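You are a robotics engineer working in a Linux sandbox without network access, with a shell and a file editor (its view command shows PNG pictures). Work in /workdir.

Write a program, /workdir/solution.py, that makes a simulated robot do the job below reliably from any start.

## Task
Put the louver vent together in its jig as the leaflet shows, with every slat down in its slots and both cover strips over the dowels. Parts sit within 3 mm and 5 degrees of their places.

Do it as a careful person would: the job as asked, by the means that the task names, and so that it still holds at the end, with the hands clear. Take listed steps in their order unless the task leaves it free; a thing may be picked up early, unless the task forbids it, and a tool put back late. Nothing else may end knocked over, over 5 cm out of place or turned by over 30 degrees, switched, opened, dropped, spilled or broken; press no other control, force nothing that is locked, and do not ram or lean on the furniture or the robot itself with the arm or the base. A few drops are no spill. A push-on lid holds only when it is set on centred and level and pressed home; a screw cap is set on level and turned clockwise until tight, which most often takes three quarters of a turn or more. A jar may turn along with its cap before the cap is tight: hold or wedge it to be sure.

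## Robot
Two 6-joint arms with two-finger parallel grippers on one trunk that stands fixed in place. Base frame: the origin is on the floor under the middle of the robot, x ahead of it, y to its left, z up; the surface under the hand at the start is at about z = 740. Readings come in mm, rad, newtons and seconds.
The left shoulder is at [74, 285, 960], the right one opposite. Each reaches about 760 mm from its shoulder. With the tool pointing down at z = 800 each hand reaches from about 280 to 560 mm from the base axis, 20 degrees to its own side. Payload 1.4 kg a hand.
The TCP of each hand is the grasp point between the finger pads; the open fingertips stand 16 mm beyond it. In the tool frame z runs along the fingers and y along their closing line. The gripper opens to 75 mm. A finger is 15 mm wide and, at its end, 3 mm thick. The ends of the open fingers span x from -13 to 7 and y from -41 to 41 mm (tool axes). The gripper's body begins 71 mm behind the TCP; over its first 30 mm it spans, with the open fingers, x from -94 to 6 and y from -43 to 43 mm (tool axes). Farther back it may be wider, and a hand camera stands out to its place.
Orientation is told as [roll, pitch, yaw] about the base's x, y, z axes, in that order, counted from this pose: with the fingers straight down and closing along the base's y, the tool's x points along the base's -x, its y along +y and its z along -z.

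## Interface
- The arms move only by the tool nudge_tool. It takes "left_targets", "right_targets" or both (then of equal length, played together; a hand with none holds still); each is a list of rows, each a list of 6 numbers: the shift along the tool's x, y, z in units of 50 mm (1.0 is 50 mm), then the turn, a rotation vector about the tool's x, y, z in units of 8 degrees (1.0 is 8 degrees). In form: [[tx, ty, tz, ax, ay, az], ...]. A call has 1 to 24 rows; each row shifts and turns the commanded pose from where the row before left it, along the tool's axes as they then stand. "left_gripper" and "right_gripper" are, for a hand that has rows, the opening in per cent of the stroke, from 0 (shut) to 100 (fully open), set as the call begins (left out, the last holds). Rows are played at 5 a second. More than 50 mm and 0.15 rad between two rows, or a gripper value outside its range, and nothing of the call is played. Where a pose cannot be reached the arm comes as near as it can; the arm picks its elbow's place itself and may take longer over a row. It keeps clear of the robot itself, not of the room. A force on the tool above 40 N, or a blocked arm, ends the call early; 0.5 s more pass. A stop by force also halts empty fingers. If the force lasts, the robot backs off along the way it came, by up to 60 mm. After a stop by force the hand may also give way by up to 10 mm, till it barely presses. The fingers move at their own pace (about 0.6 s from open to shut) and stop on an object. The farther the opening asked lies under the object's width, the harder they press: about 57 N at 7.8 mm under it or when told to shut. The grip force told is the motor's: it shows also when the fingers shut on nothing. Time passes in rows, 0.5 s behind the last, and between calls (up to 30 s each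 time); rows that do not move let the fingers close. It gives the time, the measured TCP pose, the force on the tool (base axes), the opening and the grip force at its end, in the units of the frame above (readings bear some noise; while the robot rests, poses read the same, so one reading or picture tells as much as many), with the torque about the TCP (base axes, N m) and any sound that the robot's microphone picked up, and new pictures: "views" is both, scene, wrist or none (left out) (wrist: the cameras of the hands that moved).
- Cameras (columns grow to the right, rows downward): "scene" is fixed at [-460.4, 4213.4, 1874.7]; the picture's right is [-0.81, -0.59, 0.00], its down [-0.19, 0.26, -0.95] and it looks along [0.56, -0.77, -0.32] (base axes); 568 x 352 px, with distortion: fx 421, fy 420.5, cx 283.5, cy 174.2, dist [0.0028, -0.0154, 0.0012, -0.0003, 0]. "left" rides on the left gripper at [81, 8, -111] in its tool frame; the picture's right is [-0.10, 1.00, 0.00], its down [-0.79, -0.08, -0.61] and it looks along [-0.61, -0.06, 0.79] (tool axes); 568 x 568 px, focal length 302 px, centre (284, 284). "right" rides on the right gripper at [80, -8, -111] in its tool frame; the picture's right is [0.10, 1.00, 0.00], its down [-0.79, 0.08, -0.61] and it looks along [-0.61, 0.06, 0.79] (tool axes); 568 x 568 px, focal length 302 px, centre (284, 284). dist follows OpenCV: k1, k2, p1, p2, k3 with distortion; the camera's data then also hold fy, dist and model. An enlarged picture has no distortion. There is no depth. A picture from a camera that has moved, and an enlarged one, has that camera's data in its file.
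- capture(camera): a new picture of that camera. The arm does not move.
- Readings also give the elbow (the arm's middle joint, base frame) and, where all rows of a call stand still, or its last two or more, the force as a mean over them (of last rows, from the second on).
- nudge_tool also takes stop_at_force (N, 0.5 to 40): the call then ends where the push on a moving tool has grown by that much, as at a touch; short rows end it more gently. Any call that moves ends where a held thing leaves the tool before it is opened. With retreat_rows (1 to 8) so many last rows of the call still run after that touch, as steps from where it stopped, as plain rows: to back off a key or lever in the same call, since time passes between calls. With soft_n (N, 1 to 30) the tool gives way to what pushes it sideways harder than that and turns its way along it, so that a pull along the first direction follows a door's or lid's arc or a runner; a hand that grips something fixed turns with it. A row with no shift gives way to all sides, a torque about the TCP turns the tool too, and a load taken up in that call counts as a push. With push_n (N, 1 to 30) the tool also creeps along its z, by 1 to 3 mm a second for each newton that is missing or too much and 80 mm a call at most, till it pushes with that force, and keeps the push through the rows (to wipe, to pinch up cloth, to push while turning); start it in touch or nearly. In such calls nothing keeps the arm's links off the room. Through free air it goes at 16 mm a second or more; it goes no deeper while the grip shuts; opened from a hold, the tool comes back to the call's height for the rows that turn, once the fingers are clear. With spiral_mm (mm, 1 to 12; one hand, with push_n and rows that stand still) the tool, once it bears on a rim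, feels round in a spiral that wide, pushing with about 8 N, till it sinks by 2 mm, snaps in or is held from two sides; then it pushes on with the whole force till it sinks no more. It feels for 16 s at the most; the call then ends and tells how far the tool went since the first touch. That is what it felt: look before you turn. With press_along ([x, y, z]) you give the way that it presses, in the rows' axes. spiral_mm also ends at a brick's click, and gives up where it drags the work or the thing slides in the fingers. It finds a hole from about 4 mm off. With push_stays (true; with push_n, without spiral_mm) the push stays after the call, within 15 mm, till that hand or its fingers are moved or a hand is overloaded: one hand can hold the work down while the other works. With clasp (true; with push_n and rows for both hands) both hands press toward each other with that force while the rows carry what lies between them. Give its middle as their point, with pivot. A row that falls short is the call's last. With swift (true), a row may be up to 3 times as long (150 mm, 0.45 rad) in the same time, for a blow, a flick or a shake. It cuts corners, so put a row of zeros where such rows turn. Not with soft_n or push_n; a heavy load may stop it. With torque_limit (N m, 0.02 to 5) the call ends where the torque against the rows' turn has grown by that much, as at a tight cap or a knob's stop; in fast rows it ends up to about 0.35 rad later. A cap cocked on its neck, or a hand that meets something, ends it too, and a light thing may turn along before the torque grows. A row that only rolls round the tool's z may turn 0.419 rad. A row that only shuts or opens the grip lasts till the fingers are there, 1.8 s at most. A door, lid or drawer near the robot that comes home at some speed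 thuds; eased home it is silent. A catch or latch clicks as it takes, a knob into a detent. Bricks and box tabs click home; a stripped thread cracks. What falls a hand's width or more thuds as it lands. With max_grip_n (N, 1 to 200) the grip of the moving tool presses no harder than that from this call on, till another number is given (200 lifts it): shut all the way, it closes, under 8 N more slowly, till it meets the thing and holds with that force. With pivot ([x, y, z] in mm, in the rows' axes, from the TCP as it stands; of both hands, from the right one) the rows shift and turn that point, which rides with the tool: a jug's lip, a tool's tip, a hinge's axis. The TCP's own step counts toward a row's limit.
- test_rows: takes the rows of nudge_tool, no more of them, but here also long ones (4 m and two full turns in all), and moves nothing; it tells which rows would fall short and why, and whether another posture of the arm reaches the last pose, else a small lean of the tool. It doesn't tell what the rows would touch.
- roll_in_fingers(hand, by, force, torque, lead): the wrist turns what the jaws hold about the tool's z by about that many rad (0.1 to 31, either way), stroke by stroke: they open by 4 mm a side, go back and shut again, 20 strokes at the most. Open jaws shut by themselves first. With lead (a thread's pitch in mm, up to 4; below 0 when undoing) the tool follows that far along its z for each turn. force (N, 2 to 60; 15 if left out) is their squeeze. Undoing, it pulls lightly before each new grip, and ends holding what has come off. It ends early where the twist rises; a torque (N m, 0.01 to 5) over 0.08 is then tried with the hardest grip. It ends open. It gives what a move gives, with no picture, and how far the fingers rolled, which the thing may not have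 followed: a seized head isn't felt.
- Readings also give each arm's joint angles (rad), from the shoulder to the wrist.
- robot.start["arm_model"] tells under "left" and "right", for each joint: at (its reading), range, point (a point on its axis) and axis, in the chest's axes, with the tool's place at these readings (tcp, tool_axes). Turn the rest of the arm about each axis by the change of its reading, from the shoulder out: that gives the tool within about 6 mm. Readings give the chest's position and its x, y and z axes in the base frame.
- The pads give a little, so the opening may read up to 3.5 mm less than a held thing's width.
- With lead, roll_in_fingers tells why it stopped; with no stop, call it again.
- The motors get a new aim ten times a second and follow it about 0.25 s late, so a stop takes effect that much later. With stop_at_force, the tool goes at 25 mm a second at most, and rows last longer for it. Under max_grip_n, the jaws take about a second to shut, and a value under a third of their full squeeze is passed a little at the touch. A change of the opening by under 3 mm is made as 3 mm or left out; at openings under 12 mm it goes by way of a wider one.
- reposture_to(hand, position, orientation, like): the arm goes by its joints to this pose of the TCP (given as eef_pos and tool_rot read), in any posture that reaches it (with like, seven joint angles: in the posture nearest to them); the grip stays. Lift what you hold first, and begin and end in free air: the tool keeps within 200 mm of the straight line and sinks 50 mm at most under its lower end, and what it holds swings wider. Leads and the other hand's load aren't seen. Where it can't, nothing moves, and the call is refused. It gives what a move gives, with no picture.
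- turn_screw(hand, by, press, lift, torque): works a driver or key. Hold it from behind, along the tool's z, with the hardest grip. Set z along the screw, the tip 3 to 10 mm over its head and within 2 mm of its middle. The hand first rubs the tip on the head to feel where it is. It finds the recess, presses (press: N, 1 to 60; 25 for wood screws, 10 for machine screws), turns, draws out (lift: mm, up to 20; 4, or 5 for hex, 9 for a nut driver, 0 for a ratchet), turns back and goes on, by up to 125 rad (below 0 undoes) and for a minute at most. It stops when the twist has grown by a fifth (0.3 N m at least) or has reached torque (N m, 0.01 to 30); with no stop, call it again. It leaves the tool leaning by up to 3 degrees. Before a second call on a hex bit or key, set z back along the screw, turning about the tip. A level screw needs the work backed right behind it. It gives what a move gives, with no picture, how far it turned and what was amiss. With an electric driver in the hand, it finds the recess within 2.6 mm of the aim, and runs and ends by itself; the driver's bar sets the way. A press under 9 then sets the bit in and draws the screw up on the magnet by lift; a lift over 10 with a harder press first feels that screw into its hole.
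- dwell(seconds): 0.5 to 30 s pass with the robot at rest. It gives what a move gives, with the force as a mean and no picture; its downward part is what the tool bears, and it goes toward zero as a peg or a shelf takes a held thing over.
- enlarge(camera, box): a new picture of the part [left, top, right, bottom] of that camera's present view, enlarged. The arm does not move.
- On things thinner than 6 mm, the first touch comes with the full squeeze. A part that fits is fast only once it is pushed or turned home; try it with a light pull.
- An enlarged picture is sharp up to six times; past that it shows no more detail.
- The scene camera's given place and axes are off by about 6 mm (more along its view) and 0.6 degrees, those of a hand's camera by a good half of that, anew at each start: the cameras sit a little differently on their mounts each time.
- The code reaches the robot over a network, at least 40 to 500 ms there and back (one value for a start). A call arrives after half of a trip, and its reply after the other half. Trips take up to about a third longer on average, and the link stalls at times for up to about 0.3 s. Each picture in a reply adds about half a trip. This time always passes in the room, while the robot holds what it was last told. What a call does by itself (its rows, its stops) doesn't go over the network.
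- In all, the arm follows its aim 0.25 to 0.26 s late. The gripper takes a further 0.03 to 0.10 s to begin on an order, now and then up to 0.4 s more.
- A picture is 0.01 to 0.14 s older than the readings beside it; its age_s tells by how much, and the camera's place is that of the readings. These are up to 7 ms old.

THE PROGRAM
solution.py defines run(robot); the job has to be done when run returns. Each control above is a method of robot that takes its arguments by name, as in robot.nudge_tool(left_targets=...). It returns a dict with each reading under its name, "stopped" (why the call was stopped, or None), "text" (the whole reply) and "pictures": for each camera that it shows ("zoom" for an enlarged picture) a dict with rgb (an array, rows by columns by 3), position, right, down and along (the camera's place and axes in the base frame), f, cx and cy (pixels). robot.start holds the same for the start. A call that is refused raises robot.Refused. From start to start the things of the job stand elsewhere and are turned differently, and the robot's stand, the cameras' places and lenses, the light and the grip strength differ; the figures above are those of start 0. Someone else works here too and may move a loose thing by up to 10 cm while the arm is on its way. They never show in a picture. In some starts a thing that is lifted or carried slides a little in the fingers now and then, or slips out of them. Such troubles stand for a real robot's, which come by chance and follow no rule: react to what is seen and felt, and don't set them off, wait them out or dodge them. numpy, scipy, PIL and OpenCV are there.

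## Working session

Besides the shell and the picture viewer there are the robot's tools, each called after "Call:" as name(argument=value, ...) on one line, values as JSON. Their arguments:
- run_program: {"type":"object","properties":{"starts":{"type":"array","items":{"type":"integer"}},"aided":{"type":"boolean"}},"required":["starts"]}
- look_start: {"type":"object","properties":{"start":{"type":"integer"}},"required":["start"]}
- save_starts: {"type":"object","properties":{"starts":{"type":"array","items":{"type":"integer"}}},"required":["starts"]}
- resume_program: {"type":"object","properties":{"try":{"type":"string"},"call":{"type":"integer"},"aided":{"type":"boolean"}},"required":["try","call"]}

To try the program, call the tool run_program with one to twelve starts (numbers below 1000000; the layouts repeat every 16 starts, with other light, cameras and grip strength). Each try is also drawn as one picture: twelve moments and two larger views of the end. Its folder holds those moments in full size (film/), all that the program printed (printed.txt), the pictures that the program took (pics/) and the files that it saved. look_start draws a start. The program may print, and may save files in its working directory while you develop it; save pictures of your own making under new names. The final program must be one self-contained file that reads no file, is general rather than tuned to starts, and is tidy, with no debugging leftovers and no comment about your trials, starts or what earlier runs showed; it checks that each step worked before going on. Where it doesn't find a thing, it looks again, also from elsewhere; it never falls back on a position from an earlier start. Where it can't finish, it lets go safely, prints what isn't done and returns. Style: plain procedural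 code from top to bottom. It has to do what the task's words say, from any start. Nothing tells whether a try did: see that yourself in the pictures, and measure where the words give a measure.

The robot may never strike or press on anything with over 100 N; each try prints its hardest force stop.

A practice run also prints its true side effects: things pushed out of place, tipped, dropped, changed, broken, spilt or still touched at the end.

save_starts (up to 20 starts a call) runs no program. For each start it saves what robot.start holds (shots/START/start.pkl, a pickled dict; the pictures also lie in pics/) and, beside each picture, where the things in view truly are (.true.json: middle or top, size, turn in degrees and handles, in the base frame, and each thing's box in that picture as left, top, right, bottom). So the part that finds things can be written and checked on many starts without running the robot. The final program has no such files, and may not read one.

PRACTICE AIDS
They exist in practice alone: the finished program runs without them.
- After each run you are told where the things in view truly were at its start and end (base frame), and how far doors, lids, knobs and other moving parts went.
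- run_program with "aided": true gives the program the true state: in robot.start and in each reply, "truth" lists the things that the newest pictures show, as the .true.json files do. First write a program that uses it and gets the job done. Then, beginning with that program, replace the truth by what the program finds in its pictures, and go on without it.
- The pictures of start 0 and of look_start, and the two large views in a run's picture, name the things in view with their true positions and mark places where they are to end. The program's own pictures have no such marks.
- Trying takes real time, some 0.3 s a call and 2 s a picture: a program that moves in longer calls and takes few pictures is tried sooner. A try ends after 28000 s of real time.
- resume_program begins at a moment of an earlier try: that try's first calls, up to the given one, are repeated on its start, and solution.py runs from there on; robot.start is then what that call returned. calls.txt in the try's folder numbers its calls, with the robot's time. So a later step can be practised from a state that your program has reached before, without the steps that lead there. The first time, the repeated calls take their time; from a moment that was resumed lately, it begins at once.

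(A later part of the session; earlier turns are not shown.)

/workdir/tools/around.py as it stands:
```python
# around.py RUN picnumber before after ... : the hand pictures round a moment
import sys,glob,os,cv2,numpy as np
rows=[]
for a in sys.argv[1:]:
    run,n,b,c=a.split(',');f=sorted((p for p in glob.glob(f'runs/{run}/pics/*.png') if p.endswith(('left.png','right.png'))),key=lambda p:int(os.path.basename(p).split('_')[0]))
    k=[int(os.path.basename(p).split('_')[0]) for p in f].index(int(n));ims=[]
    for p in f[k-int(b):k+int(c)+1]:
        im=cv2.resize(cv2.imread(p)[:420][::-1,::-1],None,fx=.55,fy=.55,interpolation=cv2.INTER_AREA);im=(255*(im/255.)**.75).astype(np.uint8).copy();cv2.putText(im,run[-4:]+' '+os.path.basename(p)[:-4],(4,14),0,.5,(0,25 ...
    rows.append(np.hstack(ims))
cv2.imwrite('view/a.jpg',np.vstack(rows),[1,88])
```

View /workdir/view/last_a.jpg

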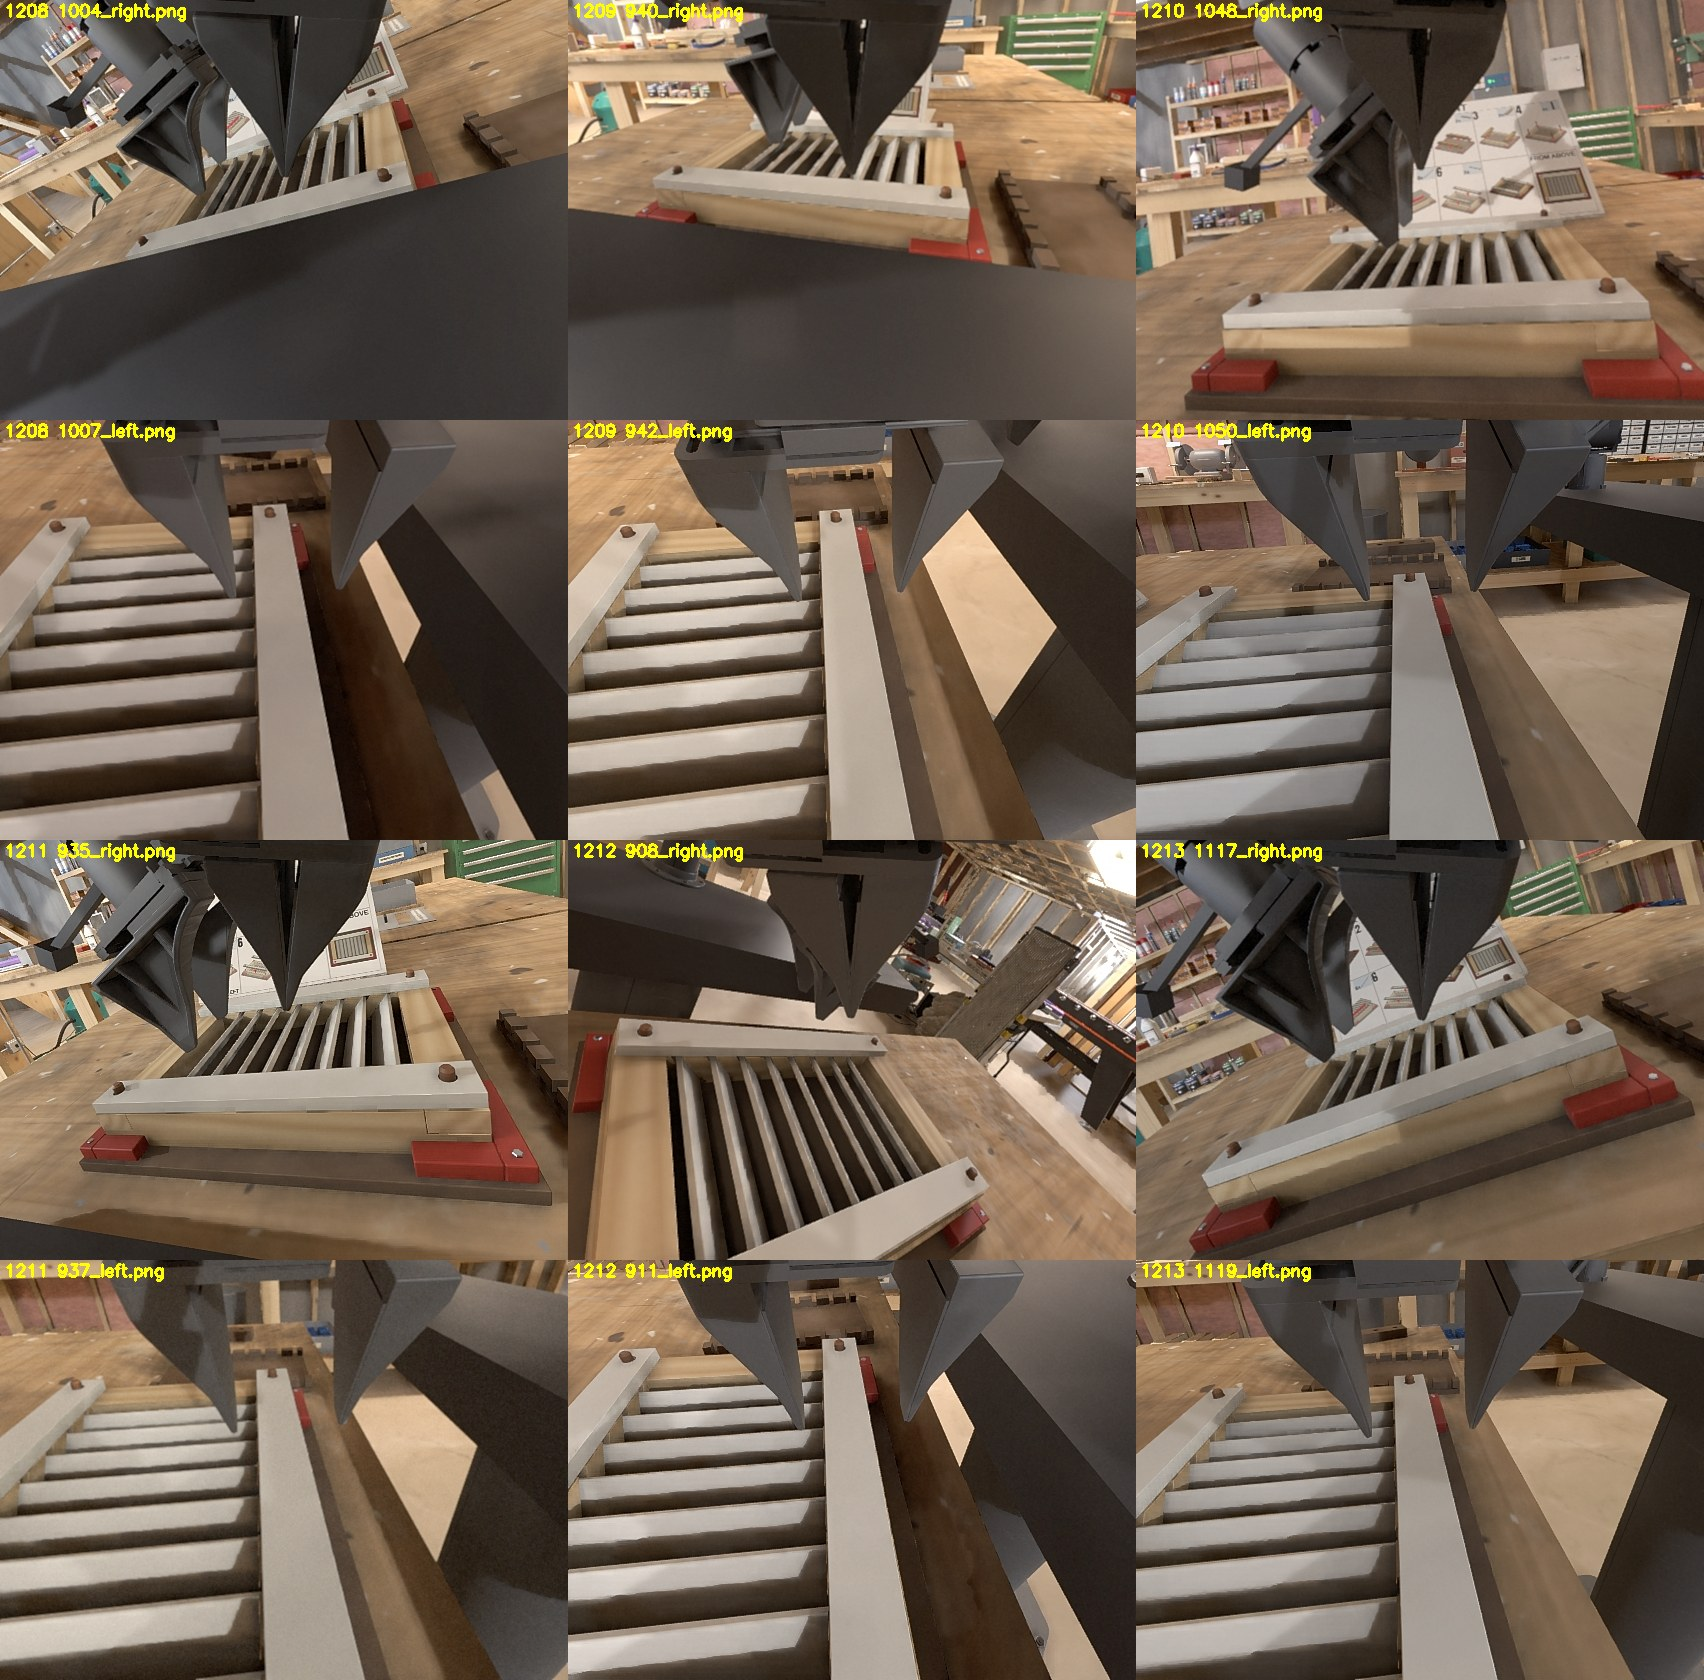

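View /workdir/view/last_b.jpg

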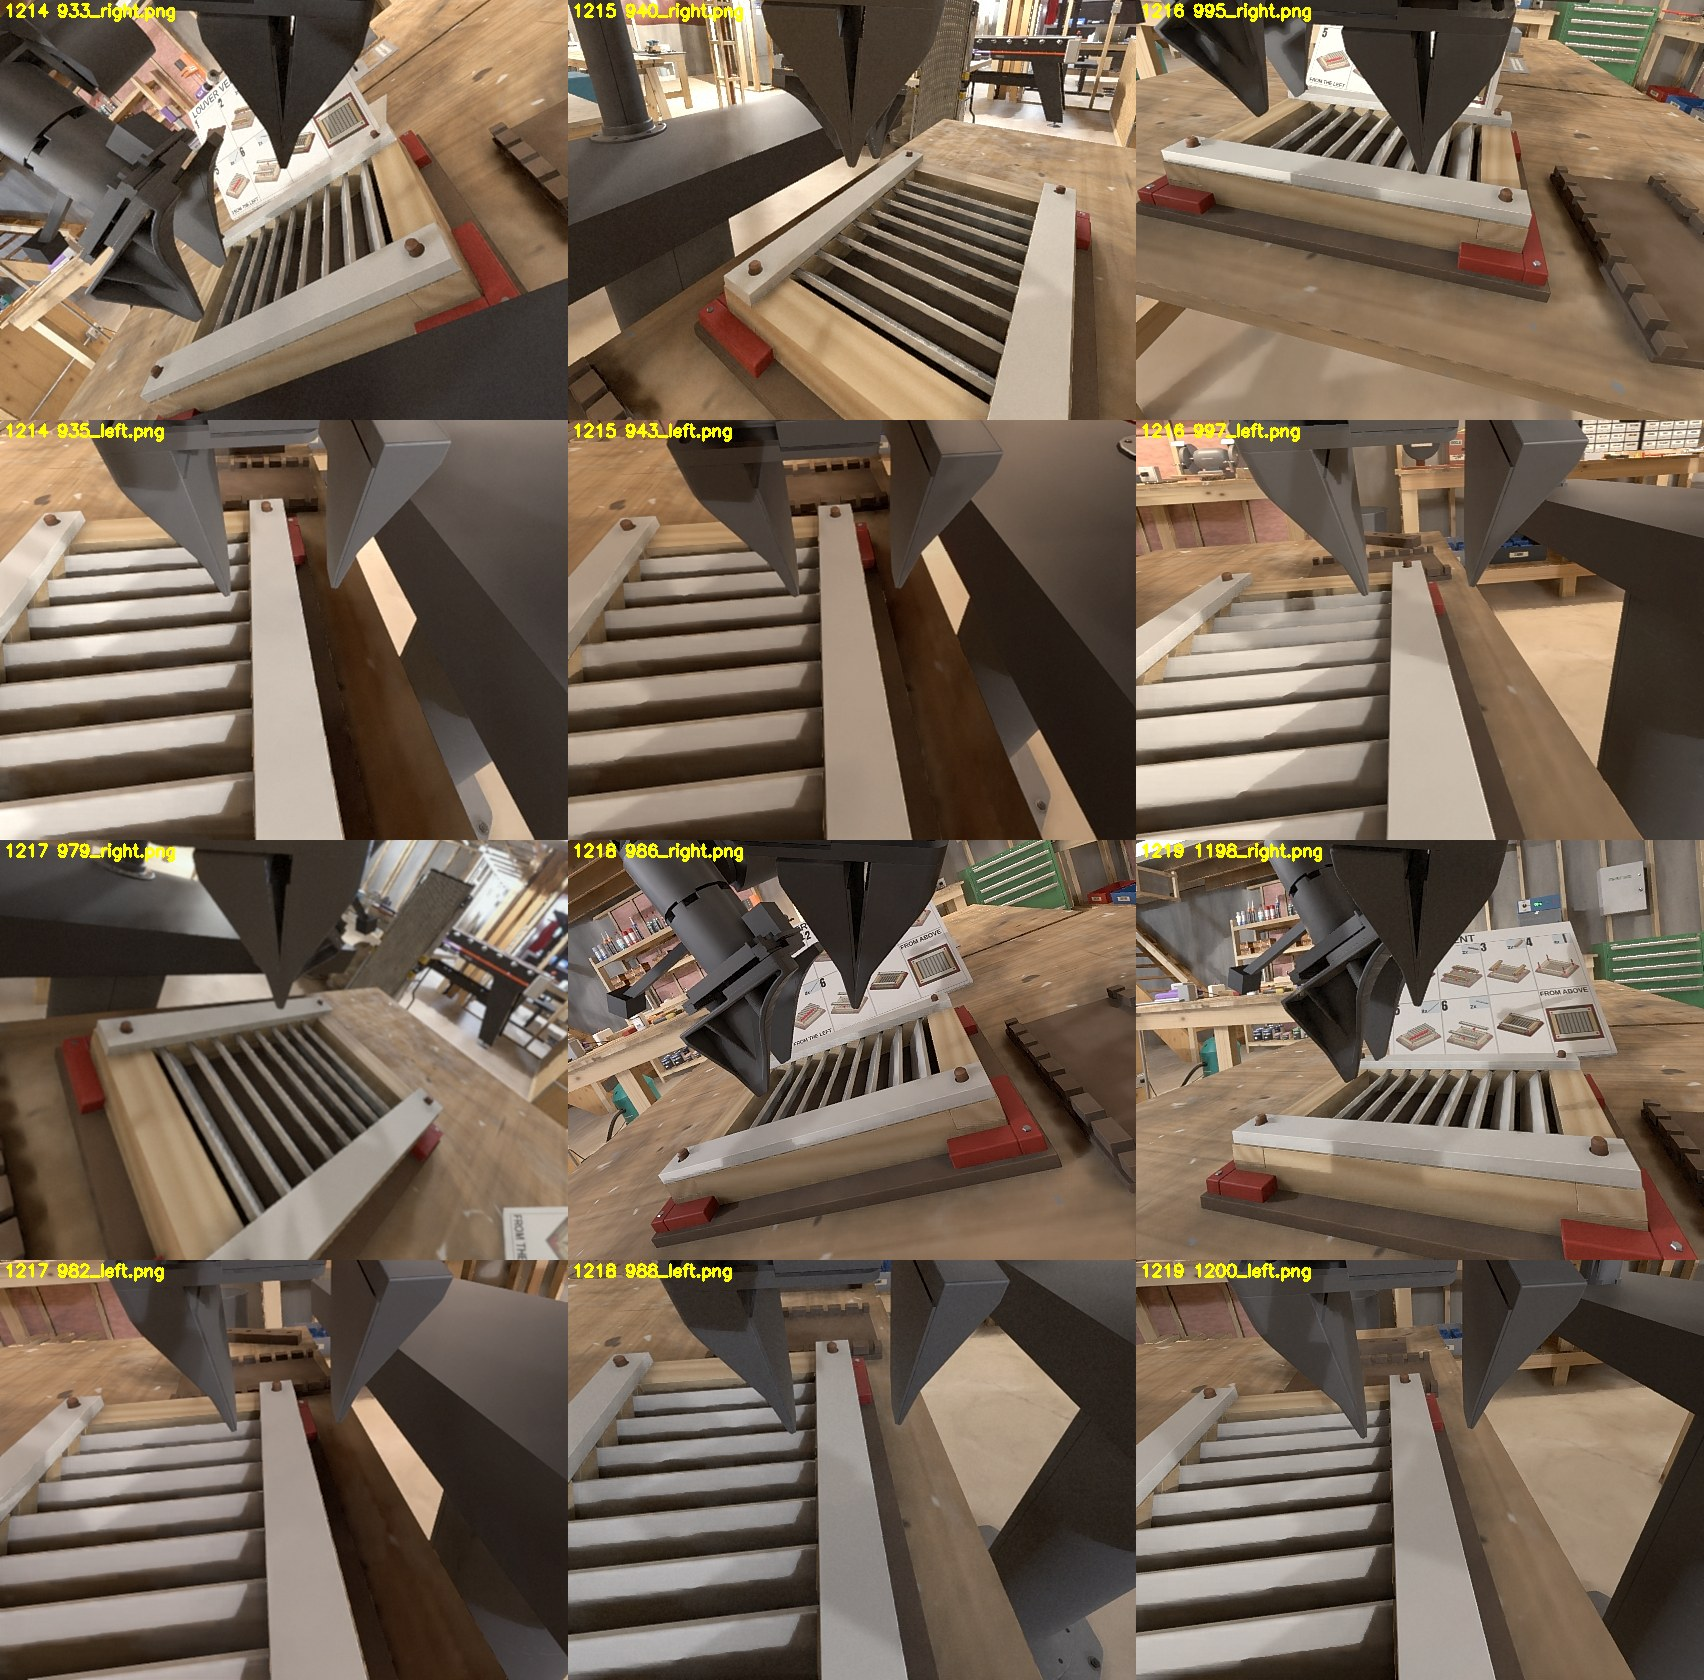

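```bash
cd /workdir; python3 tools/around.py 033_start1208,128,3,2 033_start1208,216,3,2 033_start1211,840,3,2 033_start1213,153,3,2 033_start1213,377,3,2 033_start1215,588,3,2; cp view/a.jpg view/ev_a.jpg; python3 tools/around.py 033_start1216,950,3,2 033_start1219,191,3,2 033_start1219,310,3,2 033_start1219,339,3,2 033_start1219,517,3,2 033_start1219,1153,3,2; cp view/a.jpg view/ev_b.jpg
```

```text
(no output)
```

View /workdir/view/ev_a.jpg

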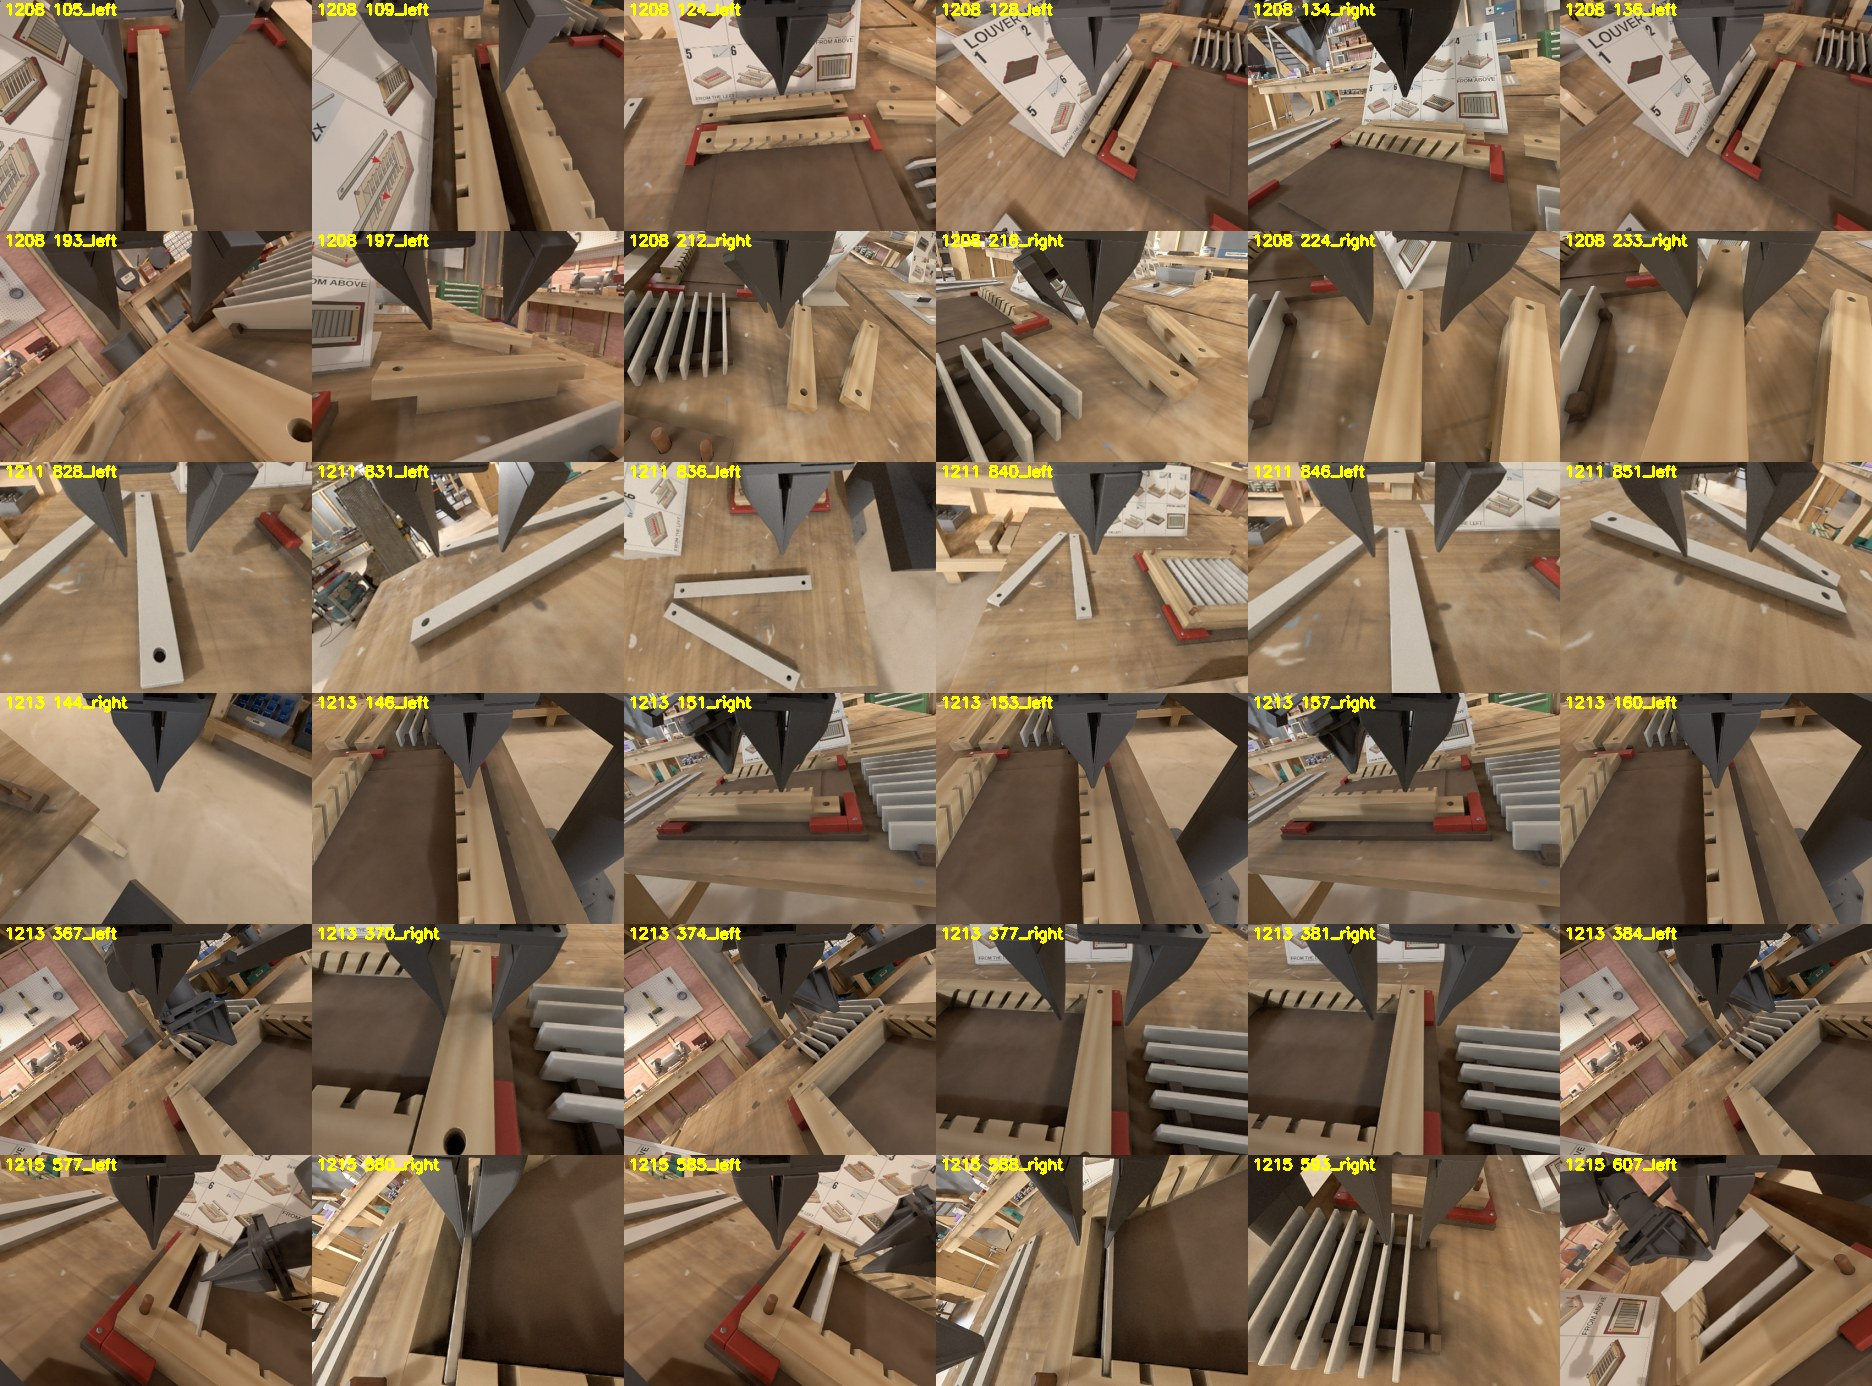

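View /workdir/view/ev_b.jpg

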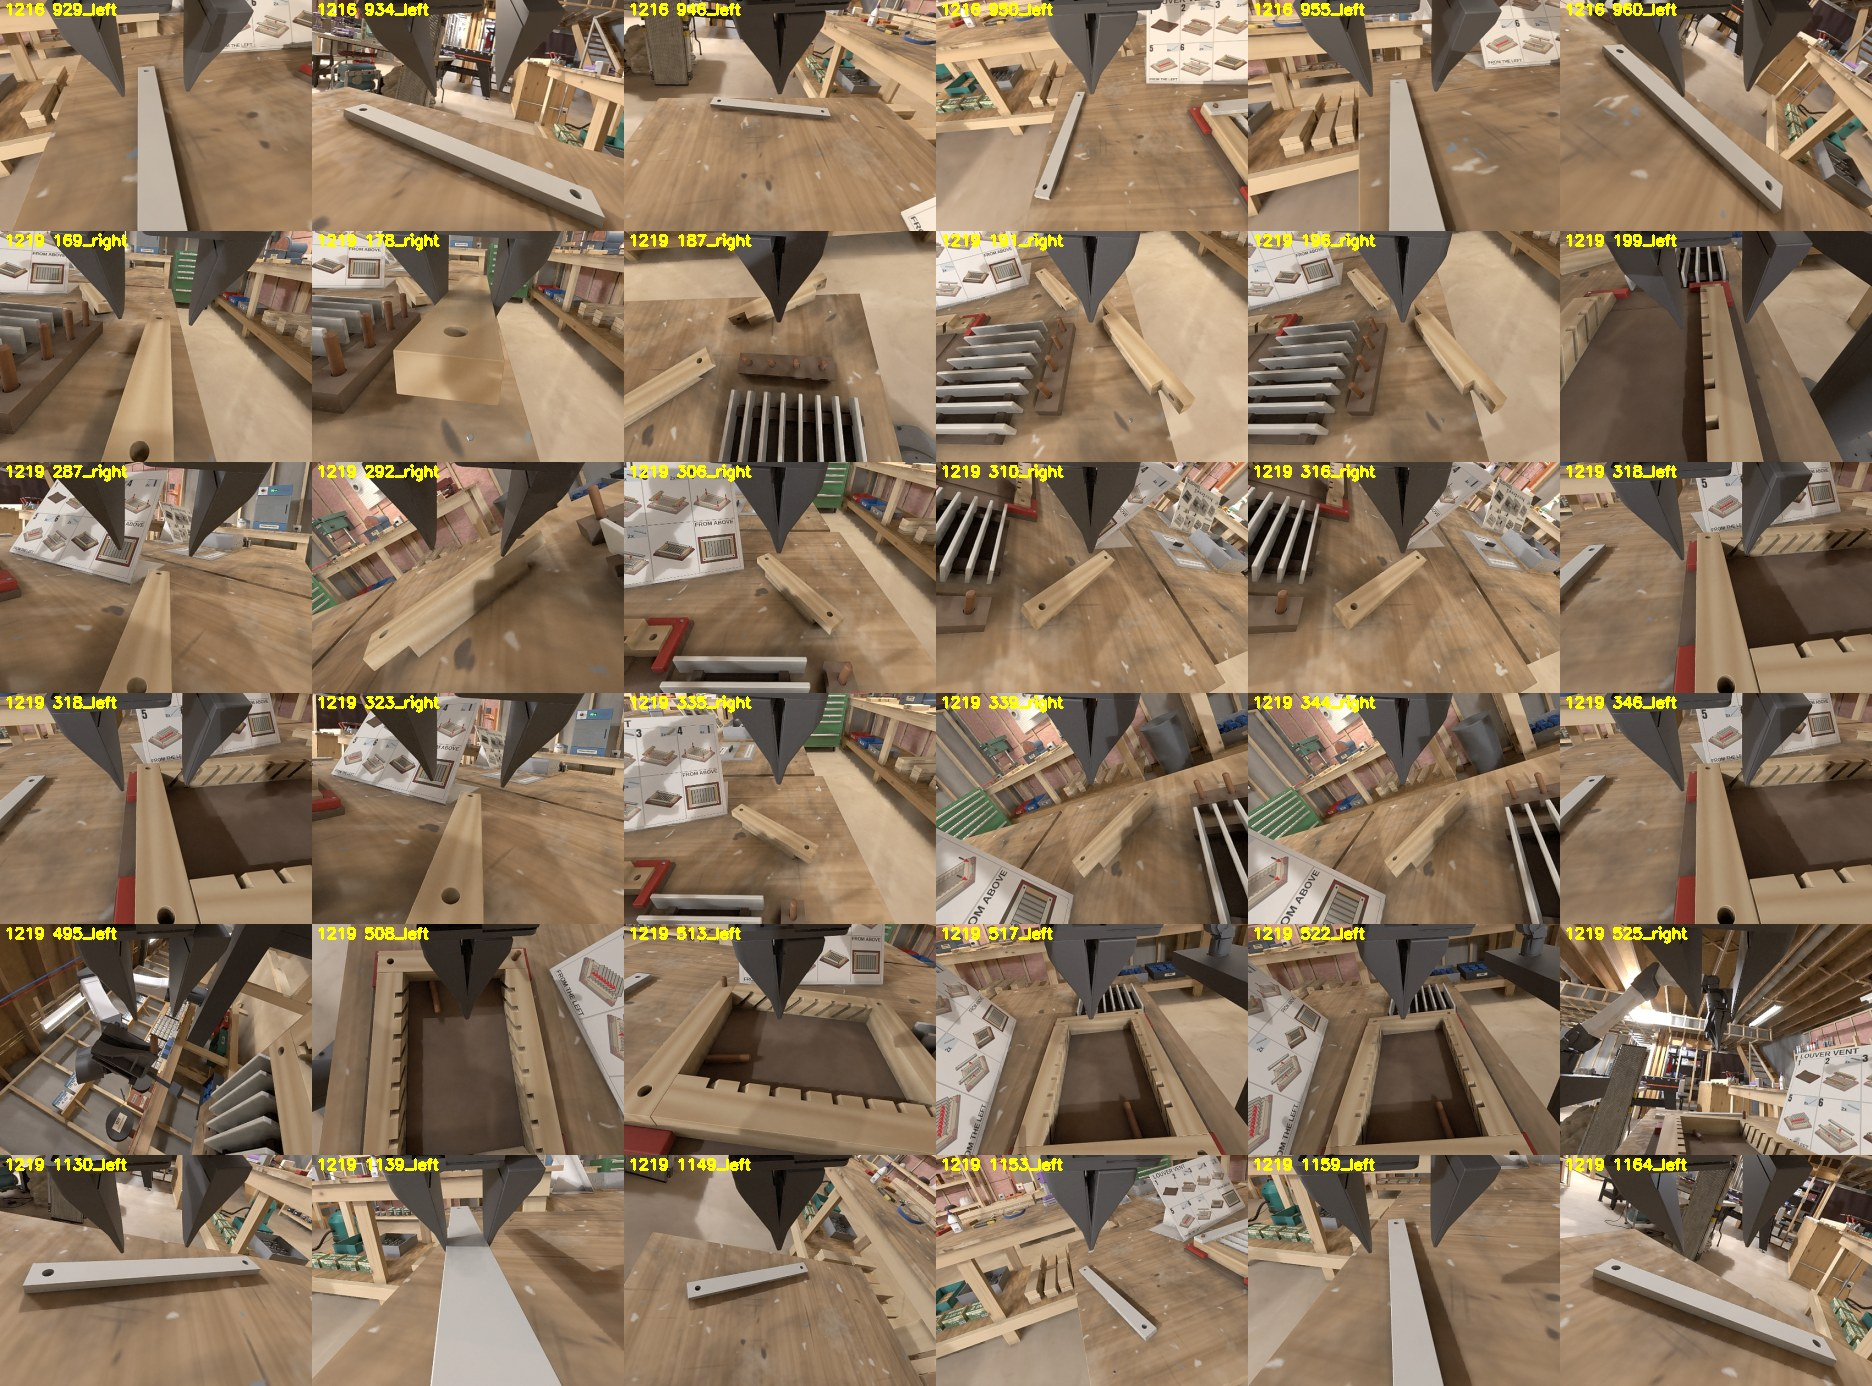

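```bash
cd /workdir; python3 - <<'E'
L=[l.split() for l in open('runs/033_start1215/calls.txt')];L=[l for l in L if l[0].isdigit()]
t=[float(l[1]) for l in L]
g=sorted(((t[i]-t[i-1],L[i][0],t[i],L[i][3]) for i in range(1,len(L))),reverse=True)[:14]
for x in sorted(g,key=lambda x:int(x[1])):print(round(x[0],1),x[1:])
E
grep -v '^[0-9]' runs/033_start1215/calls.txt | head; cmp solution.py runs/033_start1215/solution.py && echo "same file as was run"
python3 - <<'E'
import numpy as np
# true ends as reported for this run: stile x's, stile y's, rail x's, rail y's, strip (x,y), slat x's, slat y's
R={1208:([258,461],[71,71],[359,359],[220,-79],[(258,70),(460,70)],[359,360,359,359,360,359,359,360],[-36,-5,25,56,86,117,147,178]),
1209:([308,511],[21,20],[409,410],[170,-129],[(308,21),(510,20)],[409,409,410,410,411,411,410,410],[-86,-55,-25,6,36,67,97,128]),
1210:([408,611],[121,121],[510,509],[270,-29],[(409,121),(610,121)],[509,510,509,510,510,509,510,510],[228,197,167,136,106,75,45,14]),
1211:([308,512],[70,71],[410,409],[-79,220],[(308,70),(510,71)],[410,411,411,410,410,410,410,411],[-36,-5,25,56,86,117,147,178]),
1212:([258,461],[120,121],[359,359],[-29,270],[(259,121),(460,120)],[359]*7+[360],[14,45,75,106,136,167,197,228]),
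1213:([408,611],[121,121],[509,509],[270,-28],[(408,121),(610,121)],[509,509,509,509,510,510,511,510],[228,197,167,136,106,75,45,14]),
1214:([258,461],[71,71],[359,360],[-79,220],[(258,70),(460,70)],[359]*7+[360],[-36,-5,25,56,86,117,147,178]),
1215:([258,461],[120,121],[360,359],[270,-29],[(259,120),(460,120)],[359,360]+[359]*6,[14,44,75,105,136,166,197,227]),
1216:([358,561],[120,120],[460,460],[269,-29],[(359,120),(561,120)],[459,459,459,459,460,459,459,459],[228,197,167,136,106,75,45,14]),
1217:([258,461],[71,71],[360,360],[220,-79],[(259,71),(460,71)],[359,359,360,359,359,360,360,359],[-36,-5,25,56,86,117,147,178]),
1218:([358,561],[71,71],[460,460],[220,-79],[(358,71),(561,70)],[461,460,459,459,459,459,459,461],[178,147,117,86,56,25,-5,-36]),
1219:([408,611],[71,71],[509,509],[220,-79],[(408,71),(610,71)],[509,509,509,510,509,509,509,509],[178,147,117,86,56,25,-5,-36])}
for k,(sx,sy,rx,ry,st,lx,ly) in R.items():
    cx=round((np.mean(sx)-9.5)/50)*50+9.5;cy=round((np.mean(sy)-20.5)/50)*50+20.5
    e=[np.hypot(sx[0]-cx+101,sy[0]-cy),np.hypot(sx[1]-cx-101,sy[1]-cy)]+[np.hypot(x-cx,abs(y-cy)-149) for x,y in zip(rx,ry)]
    e+=[np.hypot(abs(x-cx)-101,y-cy) for x,y in st]
    o=np.argsort(ly);e+=[np.hypot(lx[i]-cx,ly[i]-cy-(n-3.5)*30.5) for n,i in enumerate(o)]
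    print(k,'largest offset mm',round(max(e),1))
E
grep -n -i "start \?[0-9]\|trial\|earlier run\|debug\|TODO" solution.py | head; sed -n 2415,2455p solution.py
```

```text
14.8 ('42', 94.5, 'dwell')
7.7 ('127', 304.0, 'nudge_tool')
6.4 ('147', 359.2, 'nudge_tool')
6.6 ('177', 436.0, 'nudge_tool')
7.0 ('217', 540.2, 'nudge_tool')
6.7 ('236', 592.0, 'nudge_tool')
6.4 ('286', 726.1, 'nudge_tool')
6.3 ('302', 768.7, 'nudge_tool')
7.2 ('504', 1298.2, 'nudge_tool')
6.8 ('606', 1544.3, 'nudge_tool')
6.5 ('647', 1646.1, 'nudge_tool')
6.3 ('719', 1820.1, 'nudge_tool')
6.3 ('736', 1863.5, 'nudge_tool')
6.7 ('797', 2002.7, 'nudge_tool')
same file as was run
1208 largest offset mm 0.9
1209 largest offset mm 1.7
1210 largest offset mm 0.9
1211 largest offset mm 1.7
1212 largest offset mm 0.9
1213 largest offset mm 1.7
1214 largest offset mm 0.9
1215 largest offset mm 0.7
1216 largest offset mm 0.9
1217 largest offset mm 0.9
1218 largest offset mm 1.7
1219 largest offset mm 0.9
1961:def refit(name, views, trials, about=np.eye(4), loose=None):
1964:    for k, (start, doubt) in enumerate(trials):
1987:    trials = [(shift(), spread((mm, 0.1, mm), (0.2 + mm / 10, degrees, 0.2)))
1990:        trials = trials[:len(views) + 1]
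1993:        trials += [(frame(across * mm), spread((6, 0.3, 6), (1.5, 7, 0.2))) for mm in (16, -16)]
1995:            trials.append((frame(along * 28 * step), trials[2][1]))
1996:            trials.append((spin(y=22 * step), spread((8, 0.3, 8), (1.5, 10, 0.2))))
1997:    return refit(name, views, trials, inv(T) @ PADS)
2039:    trials, loose = [(shift(), spread(0.7, 0.3)), (shift(), spread(3, 1.5))], name if holder == 'jig' else holder
2040:    tally = refit(name, views, trials, loose=loose)
        JOB.update(notes)
        try:
            advance(seat)
        except Setback as setback:
            notes['setbacks'].append(setback)
            for hand in HANDS:
                ARM[hand]['misses'] += 1
                JOB['shaken'] |= bool(ARM[hand]['holds'])
        if seat['name']:
            return
        if len(notes['setbacks']) > 24:
            raise DeadEnd(notes['setbacks'][-1])
    raise DeadEnd('it took too many steps')


def withdraw(hand):
    """Put down what a hand still holds and take it clear of the work."""
    for _ in range(3):
        with contextlib.suppress(Setback):
            notice_drops()
            if ARM[hand]['holds']:
                put_away(hand)
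            park(hand)
            return
    print(f'The {hand} hand could not be drawn back.')


def run(robot):
    build_models()
    start_filter(robot.start)
    JOB.update(robot=robot, seats=list_seats(), shaken=False)
    try:
        for hand in HANDS:
            measure_fingers(make_view(hand, robot.start['pictures'][hand]))
        survey()
        for seat in JOB['seats']:
            fill(seat)
    except (DeadEnd, robot.Refused) as why:
        print(f'Stopped: {why}. Not done:', ', '.join(seat['title'] for seat in JOB['seats'] if not seat['name']) + '.')
    for hand in sorted(HANDS, key=lambda hand: not ARM[hand]['holds']):
        withdraw(hand)
```

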